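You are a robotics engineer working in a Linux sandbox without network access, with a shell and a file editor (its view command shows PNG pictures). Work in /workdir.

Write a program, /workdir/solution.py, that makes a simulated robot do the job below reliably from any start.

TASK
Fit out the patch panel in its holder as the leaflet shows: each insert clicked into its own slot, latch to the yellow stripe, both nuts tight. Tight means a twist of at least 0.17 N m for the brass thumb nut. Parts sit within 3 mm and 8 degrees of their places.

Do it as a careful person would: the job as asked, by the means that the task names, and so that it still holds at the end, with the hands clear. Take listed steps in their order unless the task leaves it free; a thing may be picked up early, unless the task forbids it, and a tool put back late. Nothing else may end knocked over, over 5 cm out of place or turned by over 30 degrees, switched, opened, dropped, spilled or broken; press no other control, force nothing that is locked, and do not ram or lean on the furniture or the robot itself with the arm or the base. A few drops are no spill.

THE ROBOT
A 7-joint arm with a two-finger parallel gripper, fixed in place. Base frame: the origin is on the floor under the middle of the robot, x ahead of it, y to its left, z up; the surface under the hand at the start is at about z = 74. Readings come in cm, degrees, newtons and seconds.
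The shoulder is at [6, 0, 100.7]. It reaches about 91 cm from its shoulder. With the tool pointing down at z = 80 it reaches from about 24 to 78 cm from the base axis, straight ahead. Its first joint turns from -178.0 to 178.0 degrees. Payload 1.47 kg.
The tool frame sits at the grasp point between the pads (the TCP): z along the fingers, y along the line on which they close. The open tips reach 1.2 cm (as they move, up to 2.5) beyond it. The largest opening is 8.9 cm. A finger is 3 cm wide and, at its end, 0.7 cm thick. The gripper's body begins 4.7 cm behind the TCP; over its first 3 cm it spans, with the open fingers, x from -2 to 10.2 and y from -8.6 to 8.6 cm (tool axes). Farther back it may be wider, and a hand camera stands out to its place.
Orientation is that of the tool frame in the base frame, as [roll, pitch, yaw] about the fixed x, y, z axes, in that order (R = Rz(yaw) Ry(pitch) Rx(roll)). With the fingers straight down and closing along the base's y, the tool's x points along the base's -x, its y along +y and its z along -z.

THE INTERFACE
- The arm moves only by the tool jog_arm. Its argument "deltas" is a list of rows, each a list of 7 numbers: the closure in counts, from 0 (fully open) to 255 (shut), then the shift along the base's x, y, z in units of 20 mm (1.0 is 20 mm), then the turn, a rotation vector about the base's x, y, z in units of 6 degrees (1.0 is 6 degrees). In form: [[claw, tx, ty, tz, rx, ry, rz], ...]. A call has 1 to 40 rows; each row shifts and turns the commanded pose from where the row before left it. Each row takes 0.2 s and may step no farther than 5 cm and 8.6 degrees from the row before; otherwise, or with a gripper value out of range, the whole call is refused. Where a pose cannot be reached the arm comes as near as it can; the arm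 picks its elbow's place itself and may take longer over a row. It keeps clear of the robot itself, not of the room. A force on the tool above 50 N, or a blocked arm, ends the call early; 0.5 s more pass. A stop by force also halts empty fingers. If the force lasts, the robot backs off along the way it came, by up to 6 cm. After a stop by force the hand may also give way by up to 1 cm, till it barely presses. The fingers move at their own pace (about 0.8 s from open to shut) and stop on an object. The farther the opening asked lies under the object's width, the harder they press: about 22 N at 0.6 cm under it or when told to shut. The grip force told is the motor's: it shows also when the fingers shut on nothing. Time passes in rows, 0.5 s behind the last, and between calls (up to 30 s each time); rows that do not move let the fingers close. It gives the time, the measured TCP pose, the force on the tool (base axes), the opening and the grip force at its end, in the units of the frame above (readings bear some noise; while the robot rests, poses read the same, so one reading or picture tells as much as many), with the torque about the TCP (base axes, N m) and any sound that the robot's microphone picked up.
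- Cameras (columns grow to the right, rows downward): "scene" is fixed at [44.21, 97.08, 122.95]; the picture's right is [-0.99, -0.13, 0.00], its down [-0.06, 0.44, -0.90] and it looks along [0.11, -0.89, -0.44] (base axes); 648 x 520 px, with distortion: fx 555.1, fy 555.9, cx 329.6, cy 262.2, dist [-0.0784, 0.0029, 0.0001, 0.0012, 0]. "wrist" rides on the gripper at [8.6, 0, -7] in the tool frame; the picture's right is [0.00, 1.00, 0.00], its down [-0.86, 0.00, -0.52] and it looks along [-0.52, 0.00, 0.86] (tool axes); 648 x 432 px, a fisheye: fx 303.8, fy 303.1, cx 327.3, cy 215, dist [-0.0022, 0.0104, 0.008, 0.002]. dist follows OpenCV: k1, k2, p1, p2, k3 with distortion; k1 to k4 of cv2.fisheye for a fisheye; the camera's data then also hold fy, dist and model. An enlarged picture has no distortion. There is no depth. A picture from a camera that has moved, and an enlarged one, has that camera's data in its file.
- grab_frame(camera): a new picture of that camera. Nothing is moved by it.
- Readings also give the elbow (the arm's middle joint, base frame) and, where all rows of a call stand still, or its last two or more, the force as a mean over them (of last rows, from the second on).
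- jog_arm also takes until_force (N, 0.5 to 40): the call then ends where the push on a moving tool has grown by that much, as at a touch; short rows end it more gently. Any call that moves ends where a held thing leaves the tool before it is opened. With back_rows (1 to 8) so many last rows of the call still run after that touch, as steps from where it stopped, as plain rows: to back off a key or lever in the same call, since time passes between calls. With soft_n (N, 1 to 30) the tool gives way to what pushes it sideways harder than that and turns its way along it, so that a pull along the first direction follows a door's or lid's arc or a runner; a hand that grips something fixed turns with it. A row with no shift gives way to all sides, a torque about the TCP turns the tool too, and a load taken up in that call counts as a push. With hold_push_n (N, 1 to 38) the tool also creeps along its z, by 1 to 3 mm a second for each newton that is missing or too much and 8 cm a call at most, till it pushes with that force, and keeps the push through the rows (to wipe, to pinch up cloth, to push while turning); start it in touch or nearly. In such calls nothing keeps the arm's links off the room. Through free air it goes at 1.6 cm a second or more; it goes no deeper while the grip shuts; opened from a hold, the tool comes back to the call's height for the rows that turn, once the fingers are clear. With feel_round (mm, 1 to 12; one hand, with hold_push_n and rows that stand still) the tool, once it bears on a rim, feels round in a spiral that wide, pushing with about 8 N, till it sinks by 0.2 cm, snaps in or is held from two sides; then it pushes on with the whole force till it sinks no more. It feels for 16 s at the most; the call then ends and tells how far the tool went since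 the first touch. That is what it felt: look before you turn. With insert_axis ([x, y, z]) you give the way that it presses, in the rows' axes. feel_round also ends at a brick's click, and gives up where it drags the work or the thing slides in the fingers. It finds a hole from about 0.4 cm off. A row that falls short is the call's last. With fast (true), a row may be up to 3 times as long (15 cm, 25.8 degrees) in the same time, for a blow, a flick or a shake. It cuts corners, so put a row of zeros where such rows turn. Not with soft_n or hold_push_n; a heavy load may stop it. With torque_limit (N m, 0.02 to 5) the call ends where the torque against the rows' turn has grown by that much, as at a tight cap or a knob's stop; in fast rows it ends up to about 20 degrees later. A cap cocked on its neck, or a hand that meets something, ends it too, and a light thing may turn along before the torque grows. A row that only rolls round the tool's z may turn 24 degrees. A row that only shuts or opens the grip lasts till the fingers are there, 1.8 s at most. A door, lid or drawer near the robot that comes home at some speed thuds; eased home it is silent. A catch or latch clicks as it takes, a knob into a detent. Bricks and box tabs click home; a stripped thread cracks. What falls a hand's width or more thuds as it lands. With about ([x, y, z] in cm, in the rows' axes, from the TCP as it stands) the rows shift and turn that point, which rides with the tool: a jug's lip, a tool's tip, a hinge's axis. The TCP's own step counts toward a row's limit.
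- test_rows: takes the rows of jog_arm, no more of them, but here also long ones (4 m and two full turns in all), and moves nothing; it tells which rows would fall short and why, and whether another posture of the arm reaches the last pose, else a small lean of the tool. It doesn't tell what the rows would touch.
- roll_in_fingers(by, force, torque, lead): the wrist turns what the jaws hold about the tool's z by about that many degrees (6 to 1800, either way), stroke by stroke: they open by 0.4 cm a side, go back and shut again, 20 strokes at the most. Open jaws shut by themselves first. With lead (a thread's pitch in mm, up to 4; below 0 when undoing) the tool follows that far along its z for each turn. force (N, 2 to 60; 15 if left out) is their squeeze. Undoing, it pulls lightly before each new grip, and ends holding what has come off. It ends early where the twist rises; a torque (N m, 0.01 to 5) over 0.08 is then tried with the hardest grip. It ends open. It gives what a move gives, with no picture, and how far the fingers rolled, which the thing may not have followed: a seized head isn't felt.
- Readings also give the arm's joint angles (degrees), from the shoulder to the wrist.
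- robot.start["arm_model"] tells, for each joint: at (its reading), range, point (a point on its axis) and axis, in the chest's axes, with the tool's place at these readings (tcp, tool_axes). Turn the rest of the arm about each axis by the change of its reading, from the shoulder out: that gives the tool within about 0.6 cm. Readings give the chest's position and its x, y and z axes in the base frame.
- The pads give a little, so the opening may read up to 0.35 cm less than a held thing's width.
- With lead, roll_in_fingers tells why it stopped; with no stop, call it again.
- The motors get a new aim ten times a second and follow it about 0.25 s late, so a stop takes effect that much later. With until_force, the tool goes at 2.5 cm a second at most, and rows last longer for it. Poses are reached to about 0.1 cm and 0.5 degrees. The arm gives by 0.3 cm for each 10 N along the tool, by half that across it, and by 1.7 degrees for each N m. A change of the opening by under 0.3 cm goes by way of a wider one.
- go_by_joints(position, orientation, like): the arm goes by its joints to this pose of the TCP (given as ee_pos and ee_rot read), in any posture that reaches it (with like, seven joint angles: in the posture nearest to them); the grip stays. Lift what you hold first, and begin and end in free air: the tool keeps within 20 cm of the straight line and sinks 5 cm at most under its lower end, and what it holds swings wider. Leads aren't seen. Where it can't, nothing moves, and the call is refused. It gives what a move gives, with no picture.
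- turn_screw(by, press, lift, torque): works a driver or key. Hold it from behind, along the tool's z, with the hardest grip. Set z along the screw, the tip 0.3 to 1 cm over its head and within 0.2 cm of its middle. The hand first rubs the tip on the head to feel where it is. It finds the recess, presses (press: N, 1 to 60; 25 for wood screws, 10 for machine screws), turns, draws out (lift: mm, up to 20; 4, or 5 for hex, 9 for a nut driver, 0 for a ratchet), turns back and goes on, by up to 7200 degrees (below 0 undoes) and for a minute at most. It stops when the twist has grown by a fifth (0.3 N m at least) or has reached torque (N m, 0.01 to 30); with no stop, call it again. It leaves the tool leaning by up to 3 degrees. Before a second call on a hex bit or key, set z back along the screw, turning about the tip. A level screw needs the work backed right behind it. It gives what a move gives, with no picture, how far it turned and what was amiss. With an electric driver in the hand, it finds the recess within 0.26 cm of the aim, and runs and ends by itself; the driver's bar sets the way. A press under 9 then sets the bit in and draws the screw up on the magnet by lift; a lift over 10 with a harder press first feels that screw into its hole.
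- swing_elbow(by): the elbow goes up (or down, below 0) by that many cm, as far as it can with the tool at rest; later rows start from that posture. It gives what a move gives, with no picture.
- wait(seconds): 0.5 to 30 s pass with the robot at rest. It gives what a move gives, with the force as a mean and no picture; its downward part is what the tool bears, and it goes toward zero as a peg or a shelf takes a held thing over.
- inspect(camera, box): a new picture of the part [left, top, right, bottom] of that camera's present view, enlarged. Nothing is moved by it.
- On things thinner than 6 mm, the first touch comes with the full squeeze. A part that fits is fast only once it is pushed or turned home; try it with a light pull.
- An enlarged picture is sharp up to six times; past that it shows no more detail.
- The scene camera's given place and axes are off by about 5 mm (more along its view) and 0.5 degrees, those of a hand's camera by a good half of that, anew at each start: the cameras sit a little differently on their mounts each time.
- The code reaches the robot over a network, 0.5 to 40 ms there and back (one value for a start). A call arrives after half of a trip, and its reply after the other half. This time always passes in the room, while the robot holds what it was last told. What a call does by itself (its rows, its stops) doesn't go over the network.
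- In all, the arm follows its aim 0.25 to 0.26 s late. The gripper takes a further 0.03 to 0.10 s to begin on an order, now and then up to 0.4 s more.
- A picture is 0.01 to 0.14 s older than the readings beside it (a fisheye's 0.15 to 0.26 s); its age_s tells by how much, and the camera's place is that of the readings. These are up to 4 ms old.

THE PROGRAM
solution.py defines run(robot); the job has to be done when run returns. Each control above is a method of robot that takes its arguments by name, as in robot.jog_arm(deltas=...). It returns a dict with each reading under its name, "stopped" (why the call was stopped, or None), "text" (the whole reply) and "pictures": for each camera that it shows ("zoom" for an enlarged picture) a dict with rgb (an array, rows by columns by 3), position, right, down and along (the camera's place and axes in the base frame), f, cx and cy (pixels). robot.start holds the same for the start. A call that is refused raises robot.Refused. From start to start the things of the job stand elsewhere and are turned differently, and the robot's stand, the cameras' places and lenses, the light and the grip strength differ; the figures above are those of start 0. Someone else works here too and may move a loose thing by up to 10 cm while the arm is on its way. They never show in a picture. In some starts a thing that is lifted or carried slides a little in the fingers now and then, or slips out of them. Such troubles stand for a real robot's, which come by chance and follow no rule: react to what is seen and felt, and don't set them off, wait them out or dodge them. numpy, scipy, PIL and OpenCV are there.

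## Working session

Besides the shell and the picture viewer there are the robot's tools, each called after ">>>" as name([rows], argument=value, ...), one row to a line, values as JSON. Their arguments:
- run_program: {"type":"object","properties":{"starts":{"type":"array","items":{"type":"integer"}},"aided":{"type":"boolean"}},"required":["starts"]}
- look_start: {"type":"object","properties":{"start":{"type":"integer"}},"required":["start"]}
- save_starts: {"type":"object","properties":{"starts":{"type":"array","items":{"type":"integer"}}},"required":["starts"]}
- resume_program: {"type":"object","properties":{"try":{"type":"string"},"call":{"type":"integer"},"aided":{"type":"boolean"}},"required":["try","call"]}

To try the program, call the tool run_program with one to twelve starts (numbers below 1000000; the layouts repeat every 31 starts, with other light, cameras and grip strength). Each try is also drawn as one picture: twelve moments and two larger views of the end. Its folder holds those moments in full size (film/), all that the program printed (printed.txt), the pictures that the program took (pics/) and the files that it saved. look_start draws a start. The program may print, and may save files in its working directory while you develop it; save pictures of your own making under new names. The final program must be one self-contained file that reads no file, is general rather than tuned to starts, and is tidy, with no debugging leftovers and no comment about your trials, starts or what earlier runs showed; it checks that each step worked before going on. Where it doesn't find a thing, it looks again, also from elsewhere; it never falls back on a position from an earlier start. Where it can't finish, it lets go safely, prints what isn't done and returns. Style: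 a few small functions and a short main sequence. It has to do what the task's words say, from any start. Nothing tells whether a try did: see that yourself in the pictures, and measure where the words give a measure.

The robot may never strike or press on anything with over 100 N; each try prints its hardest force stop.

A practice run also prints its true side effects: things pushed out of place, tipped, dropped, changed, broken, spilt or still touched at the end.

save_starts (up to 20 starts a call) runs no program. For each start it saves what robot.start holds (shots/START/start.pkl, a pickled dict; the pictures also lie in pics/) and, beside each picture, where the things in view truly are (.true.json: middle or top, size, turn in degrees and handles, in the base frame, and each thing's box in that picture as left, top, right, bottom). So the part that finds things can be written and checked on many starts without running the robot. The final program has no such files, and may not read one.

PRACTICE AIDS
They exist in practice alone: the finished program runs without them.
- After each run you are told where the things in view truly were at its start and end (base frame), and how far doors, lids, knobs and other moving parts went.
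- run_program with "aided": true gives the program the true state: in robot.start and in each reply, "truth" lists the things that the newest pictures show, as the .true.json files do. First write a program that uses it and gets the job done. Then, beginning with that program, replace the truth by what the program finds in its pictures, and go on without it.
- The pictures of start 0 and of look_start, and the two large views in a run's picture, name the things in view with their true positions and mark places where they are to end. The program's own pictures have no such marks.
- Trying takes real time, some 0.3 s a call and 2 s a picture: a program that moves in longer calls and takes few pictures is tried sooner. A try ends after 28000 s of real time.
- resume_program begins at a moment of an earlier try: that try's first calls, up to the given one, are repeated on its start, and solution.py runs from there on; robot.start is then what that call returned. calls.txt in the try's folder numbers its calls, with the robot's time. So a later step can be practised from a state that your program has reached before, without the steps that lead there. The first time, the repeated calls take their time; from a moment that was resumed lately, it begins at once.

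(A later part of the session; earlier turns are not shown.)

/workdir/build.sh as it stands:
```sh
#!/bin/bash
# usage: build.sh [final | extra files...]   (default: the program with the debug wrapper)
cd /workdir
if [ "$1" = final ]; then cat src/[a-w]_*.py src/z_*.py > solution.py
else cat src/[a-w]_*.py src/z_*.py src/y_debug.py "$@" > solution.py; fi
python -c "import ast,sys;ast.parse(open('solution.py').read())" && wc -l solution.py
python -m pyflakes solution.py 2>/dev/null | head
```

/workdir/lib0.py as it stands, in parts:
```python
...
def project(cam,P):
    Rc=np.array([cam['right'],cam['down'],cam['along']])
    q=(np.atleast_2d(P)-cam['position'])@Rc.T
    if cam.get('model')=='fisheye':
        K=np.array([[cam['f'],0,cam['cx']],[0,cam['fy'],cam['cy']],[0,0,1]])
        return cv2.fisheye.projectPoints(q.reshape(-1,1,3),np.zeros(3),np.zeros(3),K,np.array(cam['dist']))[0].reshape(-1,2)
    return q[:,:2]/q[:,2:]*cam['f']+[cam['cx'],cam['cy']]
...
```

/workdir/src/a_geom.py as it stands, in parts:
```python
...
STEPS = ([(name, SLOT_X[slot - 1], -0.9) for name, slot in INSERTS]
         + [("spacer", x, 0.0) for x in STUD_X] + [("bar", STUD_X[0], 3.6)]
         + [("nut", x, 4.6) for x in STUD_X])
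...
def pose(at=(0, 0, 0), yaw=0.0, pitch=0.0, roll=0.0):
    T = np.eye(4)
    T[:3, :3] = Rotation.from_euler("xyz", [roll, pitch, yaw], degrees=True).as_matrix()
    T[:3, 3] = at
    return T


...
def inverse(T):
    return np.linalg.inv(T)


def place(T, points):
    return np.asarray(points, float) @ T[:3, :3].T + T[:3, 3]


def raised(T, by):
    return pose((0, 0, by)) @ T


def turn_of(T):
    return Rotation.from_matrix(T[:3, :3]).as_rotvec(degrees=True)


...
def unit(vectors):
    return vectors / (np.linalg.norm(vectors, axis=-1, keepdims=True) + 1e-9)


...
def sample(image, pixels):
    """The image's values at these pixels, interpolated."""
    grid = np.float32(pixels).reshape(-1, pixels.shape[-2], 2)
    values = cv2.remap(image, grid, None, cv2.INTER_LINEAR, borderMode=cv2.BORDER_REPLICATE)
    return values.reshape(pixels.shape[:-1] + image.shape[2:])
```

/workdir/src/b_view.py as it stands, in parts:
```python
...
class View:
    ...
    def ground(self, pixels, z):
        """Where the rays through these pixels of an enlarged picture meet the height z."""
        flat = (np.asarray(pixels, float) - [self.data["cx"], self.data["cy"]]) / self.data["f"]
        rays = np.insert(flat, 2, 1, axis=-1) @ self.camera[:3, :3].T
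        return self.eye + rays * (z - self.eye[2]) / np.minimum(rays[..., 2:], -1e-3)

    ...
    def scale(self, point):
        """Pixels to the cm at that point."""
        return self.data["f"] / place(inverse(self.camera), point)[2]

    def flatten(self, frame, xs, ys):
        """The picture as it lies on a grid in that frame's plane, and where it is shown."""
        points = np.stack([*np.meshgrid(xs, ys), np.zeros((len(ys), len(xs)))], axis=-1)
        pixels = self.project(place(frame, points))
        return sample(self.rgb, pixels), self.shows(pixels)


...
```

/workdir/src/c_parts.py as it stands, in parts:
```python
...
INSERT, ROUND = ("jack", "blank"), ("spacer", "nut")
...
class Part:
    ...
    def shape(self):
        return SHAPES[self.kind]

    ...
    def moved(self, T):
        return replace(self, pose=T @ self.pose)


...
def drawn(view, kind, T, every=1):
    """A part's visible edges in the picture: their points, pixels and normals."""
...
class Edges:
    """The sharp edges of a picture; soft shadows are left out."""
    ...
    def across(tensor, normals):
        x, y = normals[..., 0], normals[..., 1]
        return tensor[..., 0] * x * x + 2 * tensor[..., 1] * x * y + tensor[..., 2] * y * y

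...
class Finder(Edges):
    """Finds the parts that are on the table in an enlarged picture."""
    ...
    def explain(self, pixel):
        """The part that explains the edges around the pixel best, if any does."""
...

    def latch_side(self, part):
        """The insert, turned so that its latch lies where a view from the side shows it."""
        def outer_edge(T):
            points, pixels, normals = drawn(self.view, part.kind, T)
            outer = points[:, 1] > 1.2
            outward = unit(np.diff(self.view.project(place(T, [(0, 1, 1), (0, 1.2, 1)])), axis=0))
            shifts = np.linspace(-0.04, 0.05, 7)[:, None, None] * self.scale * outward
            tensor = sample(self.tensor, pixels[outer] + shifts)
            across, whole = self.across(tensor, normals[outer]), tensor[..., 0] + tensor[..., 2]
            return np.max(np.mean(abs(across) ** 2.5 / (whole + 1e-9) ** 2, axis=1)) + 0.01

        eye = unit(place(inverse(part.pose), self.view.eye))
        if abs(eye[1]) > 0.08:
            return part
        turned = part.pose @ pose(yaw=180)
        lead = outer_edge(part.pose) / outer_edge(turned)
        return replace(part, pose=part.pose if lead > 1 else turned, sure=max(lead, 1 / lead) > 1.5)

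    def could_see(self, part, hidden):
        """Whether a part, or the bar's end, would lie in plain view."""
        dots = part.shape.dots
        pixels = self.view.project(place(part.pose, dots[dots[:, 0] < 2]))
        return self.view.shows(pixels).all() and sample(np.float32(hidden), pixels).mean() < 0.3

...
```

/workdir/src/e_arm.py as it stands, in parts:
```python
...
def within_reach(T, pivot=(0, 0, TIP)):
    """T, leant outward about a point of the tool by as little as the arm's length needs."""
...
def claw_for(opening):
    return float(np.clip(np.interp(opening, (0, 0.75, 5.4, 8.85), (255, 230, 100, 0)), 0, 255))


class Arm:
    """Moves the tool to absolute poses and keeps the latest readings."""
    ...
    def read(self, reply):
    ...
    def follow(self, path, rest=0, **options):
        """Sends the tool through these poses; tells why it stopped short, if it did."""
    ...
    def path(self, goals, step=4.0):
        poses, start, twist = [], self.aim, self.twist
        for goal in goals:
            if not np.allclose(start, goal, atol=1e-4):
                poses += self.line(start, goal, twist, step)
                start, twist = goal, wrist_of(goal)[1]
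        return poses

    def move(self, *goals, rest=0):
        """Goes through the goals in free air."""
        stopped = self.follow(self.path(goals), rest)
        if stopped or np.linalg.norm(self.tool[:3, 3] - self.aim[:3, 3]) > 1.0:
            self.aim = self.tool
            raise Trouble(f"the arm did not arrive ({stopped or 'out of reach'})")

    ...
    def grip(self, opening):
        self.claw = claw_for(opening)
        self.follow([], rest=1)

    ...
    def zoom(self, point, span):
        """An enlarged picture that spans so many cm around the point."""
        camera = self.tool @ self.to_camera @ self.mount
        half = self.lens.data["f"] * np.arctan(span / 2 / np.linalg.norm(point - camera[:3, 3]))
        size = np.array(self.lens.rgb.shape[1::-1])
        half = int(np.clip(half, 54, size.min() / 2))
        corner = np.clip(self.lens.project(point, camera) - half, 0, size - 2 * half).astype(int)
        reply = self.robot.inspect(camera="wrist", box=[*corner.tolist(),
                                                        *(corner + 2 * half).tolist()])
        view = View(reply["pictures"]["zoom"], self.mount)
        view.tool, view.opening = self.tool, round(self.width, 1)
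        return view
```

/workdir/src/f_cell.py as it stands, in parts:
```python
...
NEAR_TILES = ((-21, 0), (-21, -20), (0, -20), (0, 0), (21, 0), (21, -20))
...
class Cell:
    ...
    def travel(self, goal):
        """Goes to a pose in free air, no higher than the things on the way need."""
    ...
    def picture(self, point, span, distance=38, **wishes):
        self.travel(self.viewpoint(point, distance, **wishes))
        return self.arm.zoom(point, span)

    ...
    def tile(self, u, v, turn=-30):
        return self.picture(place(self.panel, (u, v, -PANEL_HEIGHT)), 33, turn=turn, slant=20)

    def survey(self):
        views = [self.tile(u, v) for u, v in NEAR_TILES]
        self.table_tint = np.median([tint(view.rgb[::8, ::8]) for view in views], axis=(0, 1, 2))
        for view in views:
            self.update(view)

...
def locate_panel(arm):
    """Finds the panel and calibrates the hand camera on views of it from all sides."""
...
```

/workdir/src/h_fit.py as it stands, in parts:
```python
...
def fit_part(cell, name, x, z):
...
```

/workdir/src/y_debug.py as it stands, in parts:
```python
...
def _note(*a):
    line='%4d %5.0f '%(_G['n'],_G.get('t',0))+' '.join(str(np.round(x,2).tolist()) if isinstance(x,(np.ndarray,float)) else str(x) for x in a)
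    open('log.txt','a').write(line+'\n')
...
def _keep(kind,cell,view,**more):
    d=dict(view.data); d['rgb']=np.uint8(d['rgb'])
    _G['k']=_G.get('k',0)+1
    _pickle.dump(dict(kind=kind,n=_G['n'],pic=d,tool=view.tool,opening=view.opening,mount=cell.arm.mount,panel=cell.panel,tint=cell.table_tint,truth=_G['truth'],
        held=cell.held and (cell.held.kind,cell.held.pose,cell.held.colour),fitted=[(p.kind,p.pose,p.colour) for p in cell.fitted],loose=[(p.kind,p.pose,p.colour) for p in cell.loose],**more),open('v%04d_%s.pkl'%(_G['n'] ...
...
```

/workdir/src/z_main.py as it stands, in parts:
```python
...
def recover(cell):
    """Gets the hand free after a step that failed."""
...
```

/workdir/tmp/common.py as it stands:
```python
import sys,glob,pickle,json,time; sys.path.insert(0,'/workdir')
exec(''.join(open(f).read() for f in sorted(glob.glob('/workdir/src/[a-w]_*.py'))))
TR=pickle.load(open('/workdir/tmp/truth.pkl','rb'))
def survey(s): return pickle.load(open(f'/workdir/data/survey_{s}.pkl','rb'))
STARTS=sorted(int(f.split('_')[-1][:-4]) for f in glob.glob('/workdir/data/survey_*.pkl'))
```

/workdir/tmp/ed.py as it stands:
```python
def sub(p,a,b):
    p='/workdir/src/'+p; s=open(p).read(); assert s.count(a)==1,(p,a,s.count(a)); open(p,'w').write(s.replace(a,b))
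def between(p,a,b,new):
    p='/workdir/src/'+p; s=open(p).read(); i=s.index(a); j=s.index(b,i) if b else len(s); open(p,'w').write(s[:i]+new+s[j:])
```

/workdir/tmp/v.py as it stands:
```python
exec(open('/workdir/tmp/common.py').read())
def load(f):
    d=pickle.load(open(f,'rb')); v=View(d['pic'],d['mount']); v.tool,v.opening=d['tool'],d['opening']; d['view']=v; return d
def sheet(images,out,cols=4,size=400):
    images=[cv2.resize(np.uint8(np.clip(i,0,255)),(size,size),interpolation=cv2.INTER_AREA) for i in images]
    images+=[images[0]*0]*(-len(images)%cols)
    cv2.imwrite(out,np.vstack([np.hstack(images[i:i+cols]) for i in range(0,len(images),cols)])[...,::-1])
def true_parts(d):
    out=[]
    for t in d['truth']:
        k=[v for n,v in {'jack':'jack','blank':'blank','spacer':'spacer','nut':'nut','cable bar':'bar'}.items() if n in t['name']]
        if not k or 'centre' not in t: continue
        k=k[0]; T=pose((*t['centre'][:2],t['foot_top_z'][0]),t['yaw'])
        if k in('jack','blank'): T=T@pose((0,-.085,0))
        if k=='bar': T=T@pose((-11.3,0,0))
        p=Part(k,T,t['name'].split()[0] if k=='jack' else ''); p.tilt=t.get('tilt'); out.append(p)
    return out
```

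```bash
cd /workdir; for s in 131 128 130 149 143 124 127 129 133 134 135 138; do echo == $s; grep "in hand" runs/018_start$s/log.txt | sed -E "s/.*\] \(\[([^]]*)\], ([-0-9.]+), 'tilt', (.*)\)/[\1] t\3/" | tr '\n' ' '; echo; done
```

```text
== 131
[-0.01, -0.12, 0.02] t1 [0.05, 0.07, 0.03] t0 [-0.01, -0.06, -0.0] t0 [-0.04, 0.03, -0.06] t0 [0.03, -0.01, -0.03] t0 [-0.04, -0.01, 0.04] t0 [0.0, -0.07, -0.05] t1 [0.01, 0.05, 0.01] t0 [0.02, 0.05, 0.03] t0 [-0.0, 0.08, 0.01] t0 [0.0, -0.03, 0.0] t0 [0.01, 0.09, -0.0] t1 [-0.01, 0.01, -0.01] t1 
== 128
[0.0, 0.01, 0.03] t0 [-0.05, -0.04, 0.06] t0 [0.06, -0.01, 0.03] t0 [0.09, 0.09, 0.04] t0 [0.09, 0.03, 0.03] t0 [0.05, -0.02, 0.09] t0 [-0.01, -0.05, 0.11] t0 [0.06, 0.06, 0.05] t0 [0.04, 0.1, 0.13] t2 [0.04, -0.03, 0.07] t0 [0.03, -0.05, 0.06] t0 [-0.01, 0.02, 0.03] t1 [0.05, -0.03, 0.06] t0 
== 130
[0.05, 0.02, 0.09] t0 [-0.02, -0.03, 0.06] t0 [-0.03, 0.04, 0.14] t0 [0.01, 0.01, 0.08] t0 [-0.04, 0.04, 0.1] t0 [0.08, -0.0, 0.19] t1 [-0.1, 0.02, 0.05] t0 [-0.08, -0.06, 0.04] t0 [-0.07, 0.03, 0.12] t0 [-0.06, -0.05, 0.11] t2 [0.01, -0.01, 0.12] t0 [-0.04, 0.02, 0.06] t1 [-0.02, 0.03, 0.03] t1 
== 149
[-0.01, -0.09, 0.05] t0 [0.02, 0.08, 0.05] t0 [-0.03, 0.03, 0.1] t0 [-0.02, -0.03, 0.09] t0 [0.02, -0.1, 0.08] t0 [0.02, 0.05, 0.11] t0 [0.02, 0.06, 0.07] t0 [-0.01, 0.06, 0.09] t0 [-0.03, -0.08, 0.05] t2 [0.0, 0.03, 0.06] t0 [-0.04, -0.01, 0.08] t0 [0.02, 0.05, 0.1] t3 [0.05, 0.04, 0.06] t0 
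== 143
[-0.01, 0.1, 0.08] t1 [-0.0, -0.06, 0.03] t0 [-0.04, 0.05, 0.2] t0 [-0.04, -0.01, 0.06] t0 [-0.02, -0.0, 0.13] t0 [-0.0, 0.1, 0.1] t0 [-0.05, 0.02, -0.0] t0 [-0.02, 0.03, 0.03] t0 [0.02, -0.1, 0.08] t1 [-0.04, -0.09, -0.03] t1 [0.02, -0.06, 0.05] t0 [-0.05, -0.04, 0.06] t0 [0.01, -0.03, 0.11] t1 
== 124
[0.02, -0.01, 0.14] t0 
== 127
[-0.02, 0.07, 0.13] t0 [0.02, -0.03, 0.12] t0 [-0.04, -0.03, 0.06] t0 [-0.03, -0.02, 0.12] t0 [-0.03, 0.08, 0.07] t0 [-0.0, 0.01, 0.14] t1 [-0.01, 0.06, 0.13] t1 [-0.06, -0.02, 0.11] t0 [0.04, -0.14, 0.12] t0 [0.02, -0.08, 0.04] t0 [0.0, -0.02, 0.08] t1 [0.0, 0.08, 0.08] t0 [-0.02, 0.06, 0.14] t0 
== 129
[0.01, 0.04, 0.22] t0 [-0.02, 0.02, 0.08] t1 [-0.01, 0.01, 0.06] t0 [0.04, -0.03, 0.08] t0 [0.02, -0.03, 0.0] t0 [-0.05, -0.05, 0.24] t0 [0.03, 0.04, 0.01] t1 
== 133
[0.04, -0.11, 0.08] t0 
== 134
[0.01, 0.11, 0.11] t0 [-0.05, -0.02, 0.09] t0 [-0.0, -0.02, 0.02] t0 [0.04, -0.0, 0.09] t0 [0.04, 0.11, 0.06] t0 [0.03, 0.1, 0.08] t0 [-0.01, 0.01, 0.04] t0 [0.01, -0.03, 0.12] t0 [0.0, 0.03, 0.09] t0 [-0.0, 0.0, 0.05] t0 [0.04, 0.02, 0.04] t0 [0.02, 0.07, 0.1] t0 [0.02, 0.03, 0.07] t1 
== 135
[0.03, 0.05, 0.07] t0 [0.02, 0.01, 0.07] t1 [-0.01, 0.02, 0.11] t0 [0.03, 0.11, 0.04] t0 [-0.03, 0.05, 0.04] t0 [-0.02, -0.07, 0.08] t0 [0.01, -0.01, 0.08] t0 [0.16, 0.07, 0.03] t1 [0.16, -0.03, 0.04] t1 [0.21, -0.02, 0.1] t1 [0.02, -0.08, 0.12] t0 [0.01, -0.05, 0.13] t0 [-0.03, -0.08, 0.07] t0 [0.04, 0.08, 0.08] t0 [-0.02, 0.04, 0.14] t0 [-0.02, -0.02, 0.03] t1 
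== 138
[-0.02, -0.06, 0.1] t0 [0.05, -0.03, 0.06] t1 [-0.03, 0.03, 0.08] t0 [-0.02, 0.06, 0.37] t1 [0.02, 0.09, -0.02] t0 [0.04, 0.01, 0.03] t0 [0.0, -0.03, 0.05] t1 [0.18, 0.03, 0.01] t0 [0.22, -0.0, 0.06] t0 [0.24, 0.01, 0.09] t0 [-0.04, -0.07, 0.1] t0 [0.01, -0.01, 0.1] t0 [-0.03, 0.12, -0.13] t0 [-0.01, -0.07, 0.0] t0 [-0.03, -0.03, 0.0] t1 [-0.05, 0.01, 0.02] t0 
```

```bash
cd /workdir; for s in 135 138; do echo == $s; n=$(grep -n "RECOVER" runs/018_start$s/log.txt | head -1 | cut -d: -f1); sed -n "$((n-26)),$((n+14))p" runs/018_start$s/log.txt | cut -c1-170; done; for s in 124 129 133; do echo == $s;  n=$(grep -n "RECOVER" runs/018_start$s/log.txt | head -1 | cut -d: -f1); sed -n "$((n)),$((n+9))p" runs/018_start$s/log.txt | cut -c1-220; done
cat > tmp/d1.py <<'EOF'
exec(open('/workdir/tmp/v.py').read())
ims=[]
for s,n in ((124,57),(129,196),(133,56),(143,243)):
    fs=[f for f in sorted(glob.glob(f'data/r18/s{s}_*look.pkl')) if int(f.split('_v')[1][:4])>n][:3]
    ims+=[load(f)['view'].rgb for f in fs]
sheet(ims,'tmp/o.png',4,400)
EOF
python tmp/d1.py
```

```text
== 135
 184   356   press (-0.7, 12) True [-0.06, 0.02, 0.02] [-1.3, 0.9, 0.6] snap
 186   358 STEP blank 6.25
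 189   363   sees [('blank', [33.8, 3.7], 0.62, 0)]
 189   363  close look blank cost 0.4 fits [0.02, -0.04, 0.0] ([0.11, 0.02, 0.14], 179.9, 'tilt', 0)
 192   378   sees [('blank', [33.7, 3.7], 0.6, 0)]
 192   378  close look blank cost 0.0 fits [0.01, 0.04, 0.0] ([0.12, 0.06, 0.14], 179.8, 'tilt', 0)
 195   390   sees [('blank', [33.7, 3.7], 0.63, 0)]
 195   390  close look blank cost 0.0 fits [-0.01, -0.01, 0.0] ([0.11, 0.06, 0.14], 179.7, 'tilt', 0)
 198   404   sees [('blank', [33.7, 3.7], 0.63, 0)]
 198   404  close look blank cost 0.0 fits [0.0, 0.0, 0.0] ([0.11, 0.06, 0.14], 179.8, 'tilt', 0)
 202   421  holds blank 1.22 of 1.2 [0.03, -0.0, 3.84] twist -145.6
 204   425  in hand [0.03, -0.0, 3.84] [-0.0, -0.0, -180.0] ([0.16, 0.07, 0.03], 179.8, 'tilt', 1)
 205   425  panel moved [-0.01, 0.03, 0.0] 0.14 18
 212   432  over True [0.06, -0.02, 1.22]
 213   434   press (-0.7, 12) True [0.05, 0.05, 0.53] [0.8, 0.7, 0.4] 
 214   442   FELT [-0.91, 0.2, 7.89] 
 216   444  in hand [0.03, -0.0, 3.84] [-0.0, -0.0, -180.0] ([0.16, -0.03, 0.04], -180.0, 'tilt', 1)
 217   444  panel moved [0.04, -0.0, 0.0] -0.05 18
 221   448  over True [0.04, -0.01, 1.34]
 222   450   press (-0.7, 12) True [0.04, 0.02, 0.53] [-0.9, 0.0, 0.7] 
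 223   458   FELT [-1.17, 0.34, 7.75] 
 225   460  in hand [0.03, -0.0, 3.84] [-0.0, -0.0, -180.0] ([0.21, -0.02, 0.1], 179.6, 'tilt', 1)
 226   460  panel moved [0.02, 0.01, 0.0] -0.05 19
 234   468  over True [-0.01, 0.07, 1.26]
 235   470   press (-0.7, 12) True [0.07, 0.07, 0.53] [-1.1, -0.1, 1.0] 
 236   476   FELT [-0.89, 0.13, 7.34] 
 236   476 RECOVER blank 1.22
 242   486  set down [5.9, -8.9]
 242   486 STEP blank 6.25
 245   489   sees [('blank', [5.9, -9.1], 0.61, 0)]
 245   489  close look blank cost 0.0 fits [-0.17, -0.02, 0.02] ([0.02, 0.02, 0.14], 0.1, 'tilt', 0)
 248   494   sees [('blank', [5.9, -9.1], 0.62, 0)]
 248   494  close look blank cost 0.0 fits [-0.01, 0.0, 0.0] ([0.0, 0.02, 0.14], 0.1, 'tilt', 0)
 251   499   sees [('blank', [5.9, -9.1], 0.62, 1)]
 251   499  close look blank cost 0.0 fits [-0.01, 0.01, 0.0] ([-0.01, 0.03, 0.14], 0.3, 'tilt', 0)
 255   505  holds blank 1.2 of 1.2 [-0.05, 0.0, 3.86] twist -108.8
 257   512  in hand [-0.05, 0.0, 3.86] [0.0, 0.0, 0.0] ([0.02, -0.08, 0.12], -0.1, 'tilt', 0)
 258   512  panel moved [0.05, -0.02, 0.0] 0.0 8
 264   518  over True [0.03, 0.04, 1.23]
 265   521   press (-0.7, 12) False [-0.05, 0.04, 0.01] [-4.2, -0.3, 9.6] snap
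 267   523 STEP spacer -11.3
== 138
 157   293   FELT [-1.48, -1.08, 6.15] snap
 159   295 STEP blank 6.25
 162   299   sees []
 162   299  close look blank cost 0.4 fits None None
 164   307   sees [('nut', [33.2, 3.3], 0.63, 0), ('spacer', [14.0, -7.9], 0.83, 0), ('blank', [18.6, 5.3], 0.5, 0)]
 167   325   sees [('blank', [18.5, 5.2], 0.63, 0)]
 167   325  close look blank cost 0.2 fits [-0.08, 0.04, 0.0] ([0.11, 0.17, 0.1], -179.6, 'tilt', 0)
 170   331   sees [('blank', [18.6, 5.2], 0.61, 1)]
 170   331  close look blank cost 0.0 fits [0.03, -0.02, 0.0] ([0.13, 0.15, 0.1], -179.8, 'tilt', 0)
 177   340  holds blank 1.18 of 1.2 [-0.0, -0.0, 3.95] twist -99.6
 179   344  in hand [-0.0, -0.0, 3.95] [-0.0, -0.0, -180.0] ([0.18, 0.03, 0.01], -180.0, 'tilt', 0)
 180   344  panel moved [-0.01, -0.04, 0.0] 0.03 19
 185   349  over True [0.0, -0.0, 1.2]
 186   351   press (-0.7, 12) True [0.09, 0.21, 0.79] [0.3, -0.4, 0.3] 
 187   361   FELT [-0.68, 0.1, 7.34] 
 189   363  in hand [-0.0, -0.0, 3.95] [-0.0, -0.0, -180.0] ([0.22, -0.0, 0.06], -179.9, 'tilt', 0)
 190   363  panel moved [-0.01, 0.01, 0.0] 0.07 20
 195   368  over True [0.02, -0.03, 1.16]
 196   370   press (-0.7, 12) True [0.01, 0.04, 0.5] [-0.6, 0.0, 1.2] 
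 197   378   FELT [-0.58, -0.01, 7.92] 
 199   380  in hand [-0.0, -0.0, 3.95] [-0.0, -0.0, -180.0] ([0.24, 0.01, 0.09], 179.8, 'tilt', 0)
 200   380  panel moved [-0.11, 0.05, 0.0] -0.23 20
 205   386  over True [-0.01, -0.02, 1.28]
 206   388   press (-0.7, 12) True [-0.02, 0.09, 0.7] [-0.6, 0.1, 1.1] 
 207   398   FELT [-0.6, -0.49, 7.88] 
 208   400   press (-0.9, 12) True [0.06, 0.1, 0.48] [-1.4, -0.1, 2.1] 
 208   400 RECOVER blank 1.18
 214   409  set down [6.0, -8.8]
 214   409 STEP blank 6.25
 217   412   sees [('blank', [5.9, -8.9], 0.61, 0)]
 217   412  close look blank cost 0.0 fits [-0.16, 0.09, 0.03] ([0.04, 0.03, 0.1], 0.2, 'tilt', 0)
 220   420   sees [('blank', [5.9, -8.9], 0.59, 0)]
 220   420  close look blank cost 0.0 fits [0.0, -0.01, 0.0] ([0.05, 0.02, 0.1], 0.0, 'tilt', 0)
 223   427   sees [('blank', [5.9, -8.9], 0.62, 0)]
 223   427  close look blank cost 0.0 fits [0.01, -0.02, 0.0] ([0.06, 0.01, 0.1], 0.0, 'tilt', 0)
 226   434   sees [('blank', [5.9, -8.9], 0.62, 0)]
 226   434  close look blank cost 0.0 fits [-0.01, -0.0, 0.0] ([0.05, 0.0, 0.1], -0.1, 'tilt', 0)
 233   446  holds blank 1.17 of 1.2 [-0.04, 0.0, 3.83] twist -54.5
 235   452  in hand [-0.04, 0.0, 3.83] [0.0, 0.0, 0.0] ([-0.04, -0.07, 0.1], -0.1, 'tilt', 0)
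 236   452  panel moved [0.04, 0.1, 0.0] 0.02 9
 239   456  over True [0.06, 0.01, 1.2]
== 124
  57   124 RECOVER yellow jack 0.0
  58   124 STEP yellow jack -6.25
  60   130   sees [('orange jack', [-16.2, -23.4], 0.44, 1), ('nut', [-24.5, -11.0], 0.75, 0), ('bar', [-5.7, -7.8], 0.43, 0), ('blank', [-9.6, 7.4], 0.45, 0)]
  62   152   sees [('nut', [-24.5, -11.0], 0.78, 0), ('orange jack', [-16.2, -23.4], 0.45, 1)]
  64   173   sees [('orange jack', [-16.3, -23.3], 0.51, 0), ('nut', [-24.5, -11.0], 0.74, 0), ('bar', [-5.8, -7.9], 0.4, 0), ('yellow jack', [-18.6, -6.9], 0.39, 0)]
  67   182   sees [('nut', [-24.5, -11.0], 0.72, 0)]
  67   182  close look yellow jack cost 3.4 fits None None
  69   213   sees [('blank', [-9.6, 7.4], 0.47, 0), ('nut', [-24.4, -11.0], 0.8, 0), ('bar', [-5.7, -7.9], 0.54, 0)]
  71   236   sees [('orange jack', [-16.2, -23.4], 0.47, 1), ('nut', [-24.5, -11.0], 0.76, 0)]
  73   255   sees [('nut', [-24.5, -11.0], 0.74, 0), ('bar', [-5.7, -7.8], 0.43, 0), ('white jack', [-37.1, -5.5], 0.34, 1)]
== 129
 196   436 RECOVER blank 0.0
 197   437 STEP blank 6.25
 199   441   sees [('spacer', [-8.6, -15.7], 0.8, 0), ('spacer', [4.9, -6.0], 0.56, 0), ('bar', [2.0, -10.3], 0.8, 0)]
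 201   459   sees [('bar', [2.0, -10.3], 0.75, 0), ('spacer', [4.9, -5.9], 0.65, 0), ('spacer', [-8.6, -15.6], 0.84, 0), ('blank', [-5.1, -4.2], 0.46, 0)]
 204   469   sees [('blank', [-6.5, -4.2], 0.48, 1)]
 204   469  close look blank cost 12.0 moves [-0.01, 1.39, 0.0] ([0.11, 0.57, 0.21], -177.6, 'tilt', 109)
 212   484 RECOVER None 3.28
 213   485 STEP blank 6.25
 215   491   sees [('nut', [-22.2, -2.3], 0.74, 0), ('spacer', [-8.6, -15.7], 0.75, 0), ('spacer', [4.9, -6.0], 0.5, 0), ('bar', [2.0, -10.3], 0.8, 0), ('blank', [-15.5, 12.3], 0.52, 0)]
 217   512   sees []
== 133
  56   129 RECOVER yellow jack 0.0
  57   130 STEP yellow jack -6.25
  59   133   sees [('nut', [-23.4, 14.1], 0.68, 0), ('nut', [3.7, 9.4], 0.69, 0), ('white jack', [-12.4, 5.1], 0.43, 0), ('blank', [-3.6, 7.2], 0.54, 0), ('bar', [-6.4, -9.2], 0.79, 0)]
  61   144   sees [('bar', [-6.4, -9.2], 0.76, 0), ('blank', [-3.6, 7.2], 0.41, 0), ('white jack', [-12.4, 5.1], 0.39, 0), ('nut', [3.6, 9.5], 0.86, 0), ('orange jack', [-28.5, 6.7], 0.53, 0)]
  63   166   sees [('green jack', [12.4, -5.4], 0.54, 1), ('nut', [3.7, 9.5], 0.67, 0), ('white jack', [-12.4, 5.1], 0.43, 0), ('blank', [-3.6, 7.2], 0.52, 0), ('bar', [-6.4, -9.2], 0.78, 0), ('spacer', [10.6, -11.2], 0.
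  65   180   sees [('nut', [-23.4, 14.2], 0.69, 0), ('orange jack', [-28.4, 6.7], 0.49, 0), ('white jack', [-12.4, 5.1], 0.45, 0), ('bar', [-6.3, -9.2], 0.77, 0)]
  67   195   sees [('spacer', [14.7, -20.3], 0.77, 0), ('spacer', [10.6, -11.3], 0.62, 0), ('blank', [-3.6, 7.1], 0.58, 0), ('blank', [-23.5, -19.4], 0.47, 0), ('bar', [-6.4, -9.3], 0.5, 0)]
  69   201   sees [('blank', [-23.5, -19.4], 0.45, 0), ('bar', [-6.3, -9.3], 0.65, 0)]
  71   206   sees [('orange jack', [-28.4, 6.7], 0.58, 0), ('nut', [-23.4, 14.2], 0.68, 0)]
  73   216   sees [('blue jack', [19.0, 2.0], 0.5, 1), ('nut', [3.7, 9.4], 0.69, 0), ('green jack', [12.4, -5.4], 0.54, 0), ('blank', [-3.5, 7.2], 0.57, 0), ('spacer', [10.6, -11.3], 0.55, 0), ('bar', [-6.3, -9.3], 0.53,
```

View /workdir/tmp/o.png

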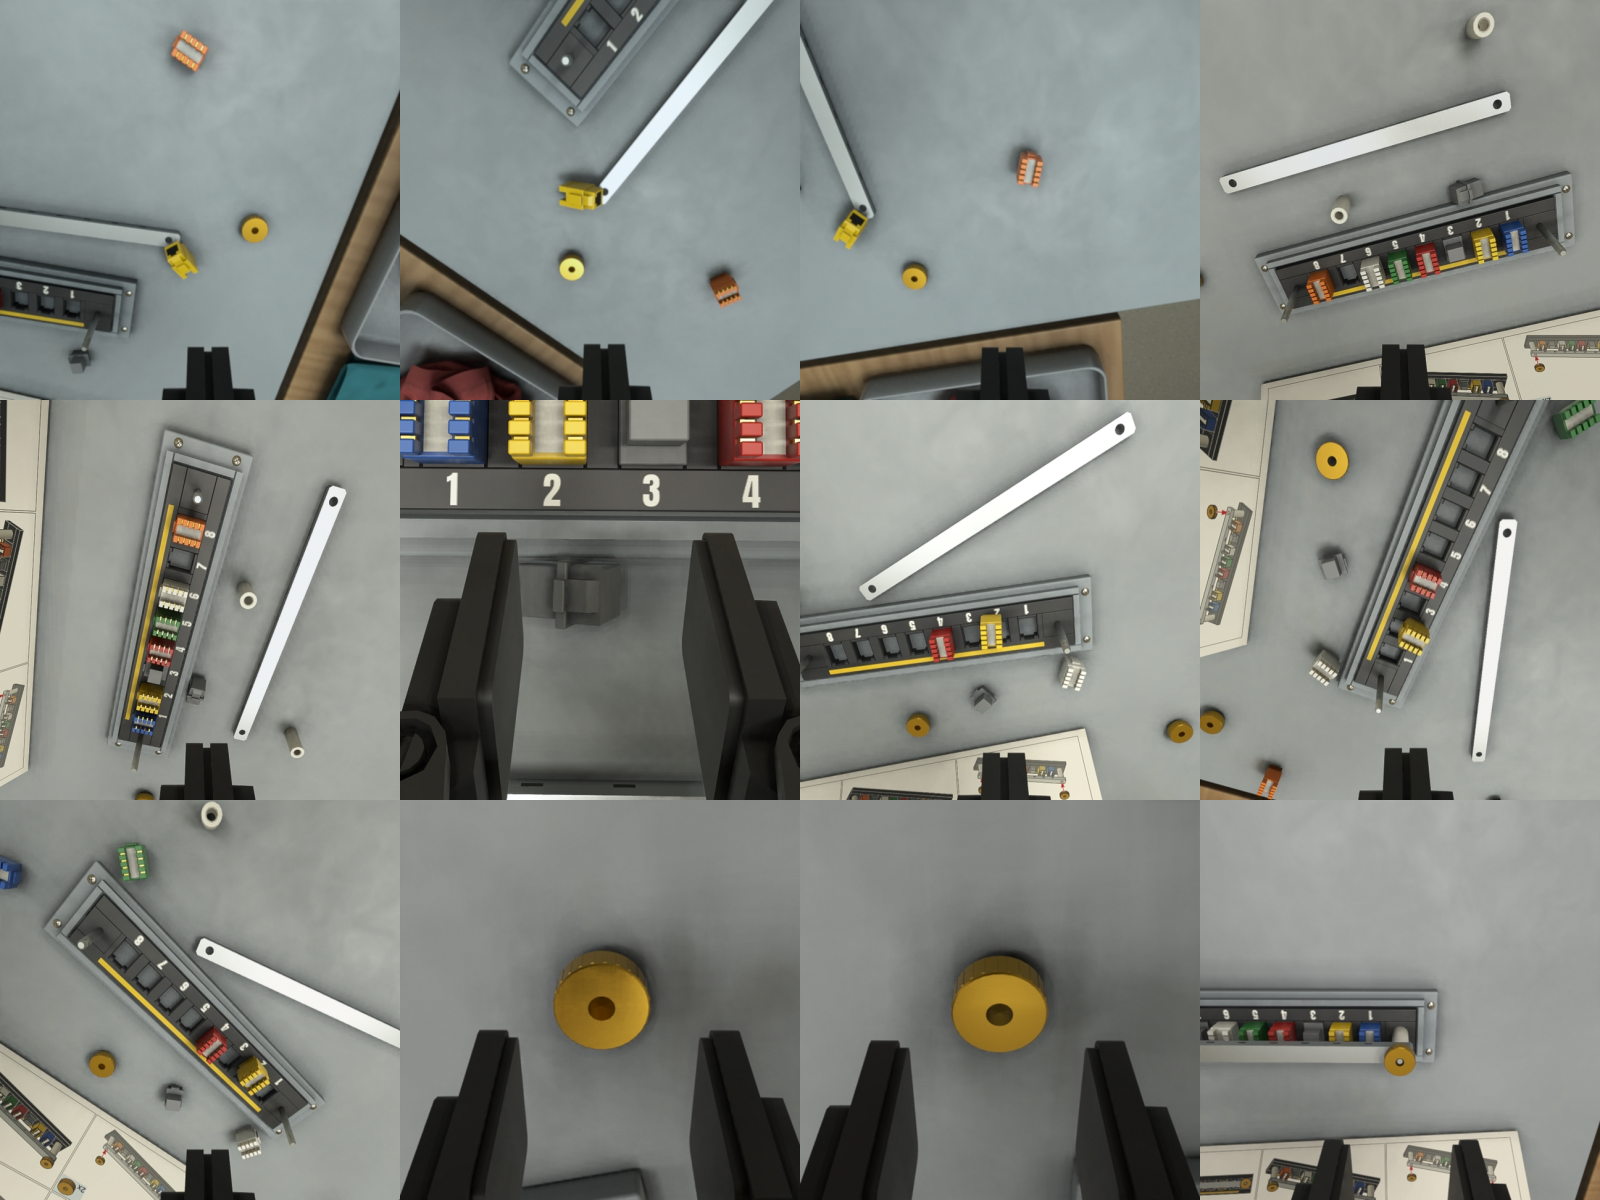

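```bash
cd /workdir
python - <<'EOF'
import pickle,numpy as np
d=pickle.load(open('shots/0/start.pkl','rb'))
print(d['arm_model']); print(d['text'][:1500])
EOF
cat tmp/reach.py; grep -h "rot=" runs/018_start*/calls.log | awk '{for(i=1;i<=NF;i++) if($i ~ /^rot=/){gsub(/[rot=\[,]/,"",$i); gsub(/,/,"",$(i+1)); r=$i<0?$i+180:$i-180; p=$(i+1); l=int(sqrt(r*r+p*p)/10)*10; c[l]++}} END{for(k in c) print k,c[k]}' | sort -n
```

```text
{'at': [-100.46, -47.0, 62.68, 119.78, 40.58, 87.29, 130.02], 'range': [[-175.0, 175.0], [-116.0, 118.0], [-175.0, 175.0], [-3.0, 181.0], [-175.0, 175.0], [-95.0, 178.0], [-175.0, 175.0]], 'point': [[6.0, 0.0, 0.0], [6.0, 0.0, 0.0], [9.89, 21.07, 19.98], [14.18, 18.61, 21.74], [40.24, -4.53, 26.0], [40.24, -4.53, 26.0], [45.13, -10.35, 16.3]], 'axis': [[0.0, 0.0, 1.0], [0.9834, -0.1815, 0.0], [0.1327, 0.7193, 0.6819], [0.5612, 0.5126, -0.6499], [0.6431, -0.7643, -0.0475], [0.7652, 0.6438, 0.0], [-0.0001, 0.0001, -1.0]], 'slides': [False, False, False, False, False, False, False], 'tcp': [45.13, -10.35, 1.32], 'tool_axes': [[-1.0, -0.0011, 0.0001], [-0.0011, 1.0, 0.0001], [-0.0001, 0.0001, -1.0]]}
time_s: 0.0
ee_pos: [45.15, -10.34, 102.04]
ee_rot: [180.0, 0.0, -179.9]
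ft_force: [0.6, 0.1, 0.1]
ft_torque: [0.02, 0.01, 0.0]
width: 8.85
gripper_force: 0.0
joint angles: [-100.5, -47.0, 62.7, 119.8, 40.6, 87.3, 130.0]
elbow: [13.87, 18.84, 122.39]
chest position: [-0.01, 0.01, 100.69]
chest axes: [[1.0, 0.0004, 0.0], [-0.0004, 1.0, 0.0], [0.0, 0.0, 1.0]]
import sys; sys.path.insert(0,'.')
exec(''.join(open(f'src/{n}.py').read() for n in('a_geom','b_view','d_panel','e_arm')))
import pickle,json
TR={}
for s in range(31):
    th={}
    for c in('scene','wrist'):
        for t in json.load(open(f'shots/{s}/pics/000_{c}.true.json'))['things']: th[(t['name'],*t['centre'])]=t
    th=list(th.values()); TR[s]=th
    p=[t for t in th if t['name']=='patch panel']
    if not p: print(s,'no panel'); continue
    P=pose((*p[0]['centre'][:2],76.2),p[0]['yaw'])
    r=[np.hypot(*(place(P,(x,0,0))-SHOULDER)[:2]) for x in STUD_X]
    parts=[t for t in th if any(k in t['name'] for k in('jack','blank','spacer','nut','cable bar'))]
    rr=sorted([np.hypot(*(np.array(t['centre'])-SHOULDER)[:2]) for t in parts])
    uv=np.array([place(inverse(P),t['centre'])[:2] for t in parts])
    print(s,p[0]['centre'][:2],p[0]['yaw'],np.round(r,1),len(parts),'r',round(rr[0]),[round(x) for x in rr if x>70],uv.min(0).round(),uv.max(0).round())
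pickle.dump(TR,open('tmp/truth.pkl','wb'))
0 3735
10 149
20 137
30 42
40 9
60 14
180 798
```

```bash
cd /workdir; cat > tmp/l5.py <<'EOF'
exec(open('/workdir/tmp/v.py').read())
items=[]
for f in sorted(glob.glob('data/r1[58]/*look.pkl')):
    d=load(f); v=d['view']; c=v.ground(np.divide(v.rgb.shape[1::-1],2),75.5)
    if v.scale(c)<45: continue
    ps=[p for p in true_parts(d) if np.linalg.norm(p.middle-c)<1.5 and not p.tilt]
    if not ps: continue
    p=ps[0]; F=Finder(v,d['panel'][2,3]-2.2,d['tint']); q=F.explain(v.project(p.middle))
    if q is None or q.name!=p.name: print(f,p.name,'MISSED',q and q.name); continue
    right=q.pose if (inverse(q.pose)@p.pose)[0,0]>0 else q.pose@pose(yaw=180)
    items.append(dict(f=f,kind=p.kind,name=p.name,T=right,ok=right is q.pose,sure=q.sure,match=q.match,eye=unit(place(inverse(right),v.eye))))
pickle.dump(items,open('tmp/close2.pkl','wb'))
for k in ('jack','blank','spacer','nut'):
    s=[i for i in items if i['kind']==k]; print(k,len(s),np.percentile([i['match'] for i in s],[0,5,50,100]).round(2))
    if k in INSERT:
        s=[i for i in s if abs(i['eye'][1])<.08]; print('  aligned',len(s),'unsure',sum(not i['sure'] for i in s),'wrong',sum(not i['ok'] for i in s),'wrong+sure',sum(i['sure'] and not i['ok'] for i in s))
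EOF
OMP_NUM_THREADS=1 python tmp/l5.py
cat > tmp/l6.py <<'EOF'
exec(open('/workdir/tmp/v.py').read())
items=[i for i in pickle.load(open('tmp/close2.pkl','rb')) if i['kind']=='blank' and abs(i['eye'][1])<.08]
ims=[]
for i in sorted(items,key=lambda i:(i['ok'],i['sure']))[:24]:
    d=load(i['f']); v=d['view']; xs=np.linspace(-1.9,1.9,260)
    im,_=v.flatten(i['T']@pose((0,0,1.2),90),xs,-xs); im=(im-im.min())/np.ptp(im)*255; im=np.ascontiguousarray(im)
    cv2.putText(im,'%s %d %d'%(i['f'][9:-9],i['ok'],i['sure']),(2,12),0,.45,(255,0,0),1); ims.append(im)
sheet(ims,'tmp/o.png',6,260)
EOF
python tmp/l6.py
```

```text
jack 118 [0.39 0.49 0.61 0.73]
  aligned 103 unsure 0 wrong 0 wrong+sure 0
blank 47 [0.53 0.56 0.61 0.68]
  aligned 46 unsure 14 wrong 8 wrong+sure 2
spacer 30 [0.44 0.46 0.6  0.7 ]
nut 31 [0.61 0.66 0.73 0.83]
```

View /workdir/tmp/o.png

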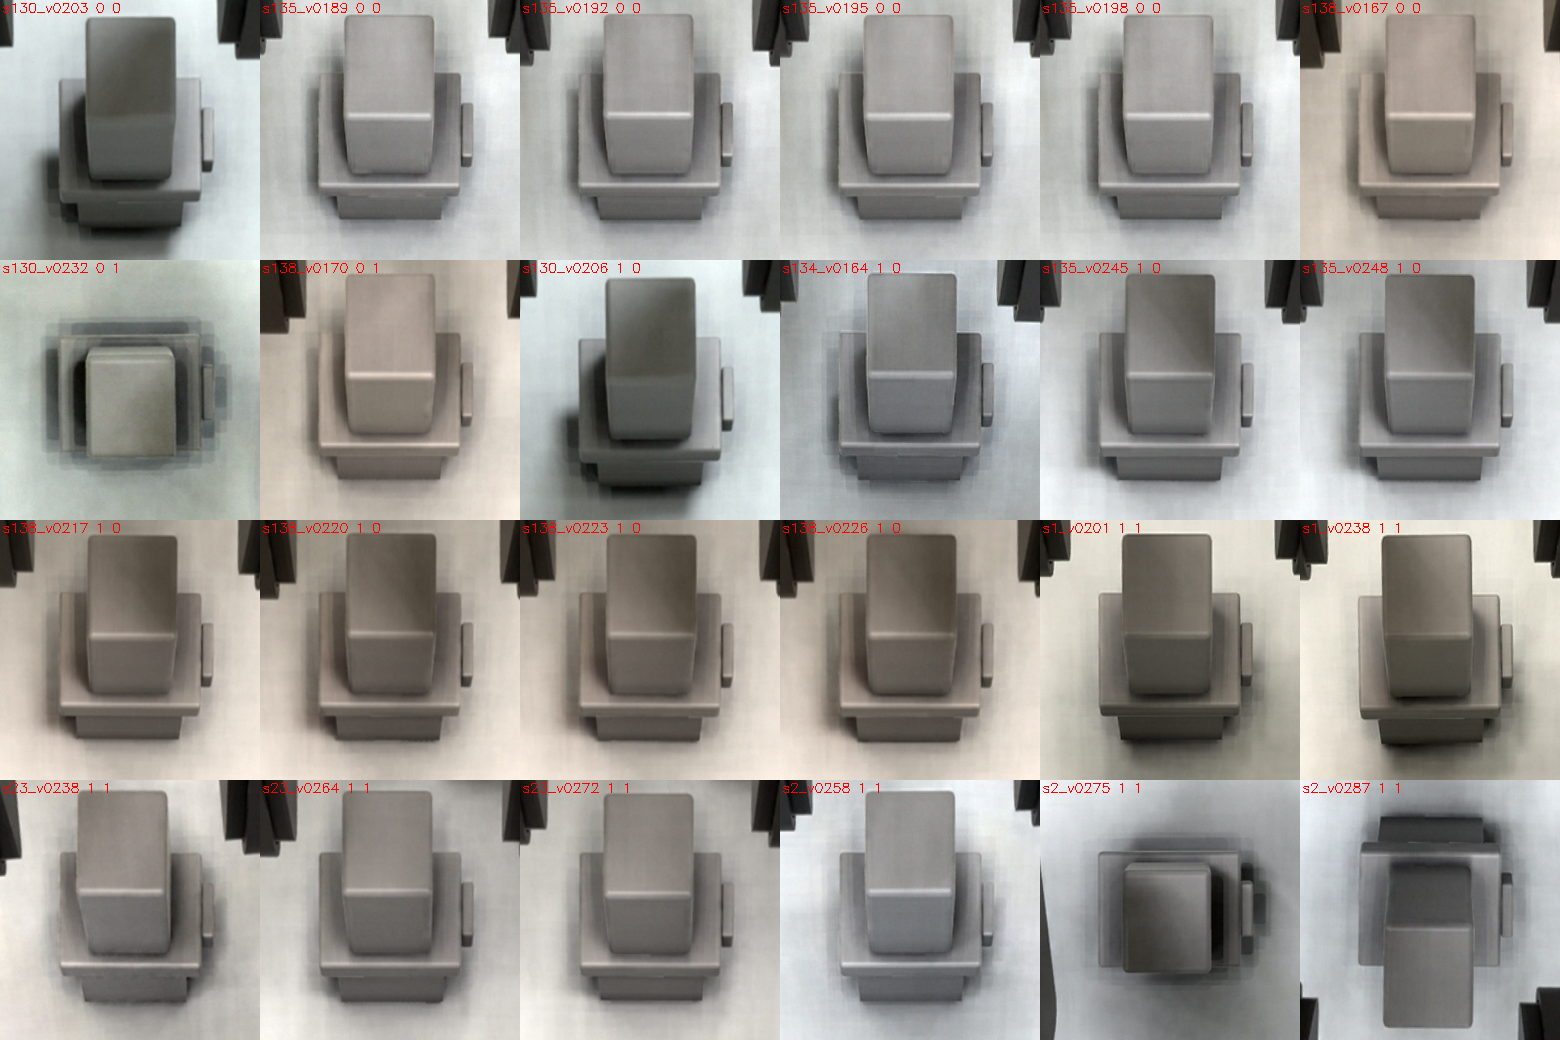

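```bash
cd /workdir; cat > tmp/l7.py <<'EOF'
exec(open('/workdir/tmp/v.py').read())
items=[i for i in pickle.load(open('tmp/close2.pkl','rb')) if i['kind'] in INSERT and abs(i['eye'][1])<.08]
def ends(F,kind,T):
    pts,px,n=drawn(F.view,kind,T); k=(pts[:,1]>1.1)&(pts[:,1]<1.2)
    out=unit(np.diff(F.view.project(place(T,[(0,1,1),(0,1.2,1)])),axis=0))*F.scale*.015
    line=sample(F.tensor,px[k,None]+out+np.linspace(-.06,.06,9)[:,None]*F.scale*n[k,None])
    a=np.sqrt(abs(F.across(line,n[k,None]))).max(1)
    return a.mean() if len(a) else 0
def outer(F,kind,T):
    points,pixels,normals=drawn(F.view,kind,T); o=points[:,1]>1.2
    outward=unit(np.diff(F.view.project(place(T,[(0,1,1),(0,1.2,1)])),axis=0))
    t=sample(F.tensor,pixels[o]+np.linspace(-.04,.05,7)[:,None,None]*F.scale*outward)
    a,w=F.across(t,normals[o]),t[...,0]+t[...,2]
    return np.max(np.mean(abs(a)**2.5/(w+1e-9)**2,axis=1))+.01
R=[]
for i in items:
    d=load(i['f']); F=Edges(d['view'],d['view'].scale(i['T'][:3,3])/24); F.scale=d['view'].scale(i['T'][:3,3]); U=i['T']@pose(yaw=180)
    R.append((i['kind']=='jack',ends(F,i['kind'],i['T']),ends(F,i['kind'],U),outer(F,i['kind'],i['T']),outer(F,i['kind'],U)))
R=np.array(R)
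for j in (0,1):
    r=R[R[:,0]==j]; print('jack' if j else 'blank')
    print(' ends ',np.sort((r[:,1]+.005)/(r[:,2]+.005))[:14].round(2),np.median(r[:,1]),np.median(r[:,2]))
    print(' outer',np.sort(r[:,3]/r[:,4])[:14].round(2))
EOF
OMP_NUM_THREADS=1 python tmp/l7.py
```

```text
blank
 ends  [ 3.36  3.85  4.07  4.87  6.03  7.81  9.79  9.98 10.07 10.31 10.8  11.05
 11.2  11.54] 0.5221395744942794 0.030610133610629853
 outer [0.36 0.58 0.7  0.79 0.79 0.82 0.93 0.94 0.99 1.2  1.27 1.32 1.33 1.33]
jack
 ends  [2.28 3.85 4.11 4.57 4.8  5.07 5.18 5.18 5.2  5.23 5.39 5.45 5.68 5.95] 0.6159293177782063 0.04401021689028389
 outer [1.39 1.56 1.93 2.02 2.19 2.65 2.72 2.81 2.85 2.89 2.91 3.02 3.02 3.03]
```

```bash
cd /workdir && python - <<'EOF'
exec(open('tmp/ed.py').read())
between('c_parts.py',"    def latch_side","    def could_see",'''    def latch_side(self, part):
        """The insert, turned so that its latch lies where a view from the side shows its ends."""
        def ends(T):
            points, pixels, normals = drawn(self.view, part.kind, T)
            short = abs(points[:, 1] - 1.15) < 0.05
            pixels, normals = pixels[short, None], normals[short, None]
            steps = np.linspace(-0.06, 0.06, 9)[:, None] * self.scale
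            across = self.across(sample(self.tensor, pixels + steps * normals), normals)
            return np.sqrt(abs(across)).max(axis=1).mean() + 0.005

        if abs(unit(place(inverse(part.pose), self.view.eye))[1]) > 0.08:
            return part
        turned = part.pose @ pose(yaw=180)
        lead = ends(part.pose) / ends(turned)
        return replace(part, pose=part.pose if lead > 1 else turned, sure=max(lead, 1 / lead) > 2)

''')
sub('e_arm.py',"        view.tool, view.opening = self.tool, round(self.width, 1)\n","        view.tool, view.opening, view.subject = self.tool, round(self.width, 1), (point, span)\n")
sub('f_cell.py',"        views = [self.tile(u, v) for u, v in NEAR_TILES]\n","        views = self.first_views = [self.tile(u, v) for u, v in NEAR_TILES]\n")
EOF
OMP_NUM_THREADS=1 python tmp/l5.py
cat > tmp/x_drop.py <<'EOF'

# ---- experiment: release parts in mid-carry and photograph them
_rng=np.random.default_rng()
_follow=Arm.follow
def _dropping(self,path,rest=0,**o):
    c=_G.get('cell'); path=list(path)
    if c and c.held and _G.get('drop') and not o and len(path)>3:
        _G['drop']=False
        full=path+[path[-1]]*rest
        k=int(_rng.integers(2,len(full))) if _rng.random()<.6 else int(_rng.integers(max(len(path)-6,2),len(full)))
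        k=min(k,36); full=(full+[full[-1]]*3)[:k+3]; rows=[]
        for i,T in enumerate(full):
            rows.append([claw_for(self.width+1.6) if i>=k-1 else self.claw,*(T[:3,3]-self.aim[:3,3])/2,*turn_of(T@inverse(self.aim))/6]); self.aim=T
        self.read(self.robot.jog_arm(deltas=np.array(rows).tolist()))
        if self.reply['stopped']: self.aim=self.tool
        _note('DROPPED',c.held.name,'row',k,'of',len(path))
        raise _Dropped()
    return _follow(self,path,rest,**o)
class _Dropped(Exception): pass
Arm.follow=_dropping
def _run(robot):
    arm=Arm(robot); cell=locate_panel(arm); cell.survey()
    late=_rng.random()<.5
    for step in STEPS:
        kind=step[0].split()[-1]
        _G['drop']=_rng.random()<{'jack':.4,'blank':.85,'spacer':0 if late else .9,'bar':0 if late else 1,'nut':1}[kind]
        try: fit_part(cell,*step)
        except _Dropped:
            held=cell.held; where=held.moved(arm.tool); cell.held=None; arm.follow([],rest=8)
            arm.move(within_reach(raised(arm.tool,4))); arm.grip(0)
            ts=[t for t in _G['truth'] if 'centre' in t and held.kind in t['name'] and (held.kind!='jack' or held.colour in t['name'])]
            known=[p for p in cell.loose+cell.fitted if p.kind==held.kind]
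            if not ts: _note('NO TRUTH'); continue
            t=max(ts,key=lambda t:min([np.linalg.norm(p.middle-t['centre']) for p in known]+[30]))
            at=np.array(t['centre']); _note('LANDED',t,place(inverse(cell.panel),at),'from',at-where.middle)
            if at[2]<73: continue
            if kind=='bar': at=at+place(pose(yaw=t['yaw']),(11,0,0))
            try:
                for k,ref in sorted(enumerate(cell.first_views),key=lambda r:np.linalg.norm(r[1].subject[0]-at))[:1]:
                    cell.travel(ref.tool); _keep('again',cell,arm.zoom(*ref.subject),ref=k,name=held.name,t=t,where=where.middle)
                aim=np.r_[at[:2]+_rng.normal(0,.3,2),cell.table+2]
                for turn in (30,110,180,-100):
                    _keep('near',cell,cell.picture(aim,13,22,turn=turn,slant=35),name=held.name,t=t,aim=aim)
            except Trouble as e: _note('TROUBLE',e)
            p=Part(held.kind,pose(yaw=t['yaw'],pitch=90*round(t['tilt']/90)*(kind!='bar')),held.colour); p=p.moved(pose(np.array(t['centre'])-p.middle)); cell.fitted.append(p)
        except Trouble as e:
            _note('TROUBLE',e); _G['drop']=False
            try: recover(cell)
            except Trouble: pass
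            if cell.held: return
EOF
./build.sh tmp/x_drop.py
```

```text
jack 118 [0.39 0.49 0.61 0.73]
  aligned 103 unsure 1 wrong 0 wrong+sure 0
blank 47 [0.53 0.56 0.61 0.68]
  aligned 46 unsure 0 wrong 0 wrong+sure 0
spacer 30 [0.44 0.46 0.6  0.7 ]
nut 31 [0.61 0.66 0.73 0.83]
1425 solution.py
```

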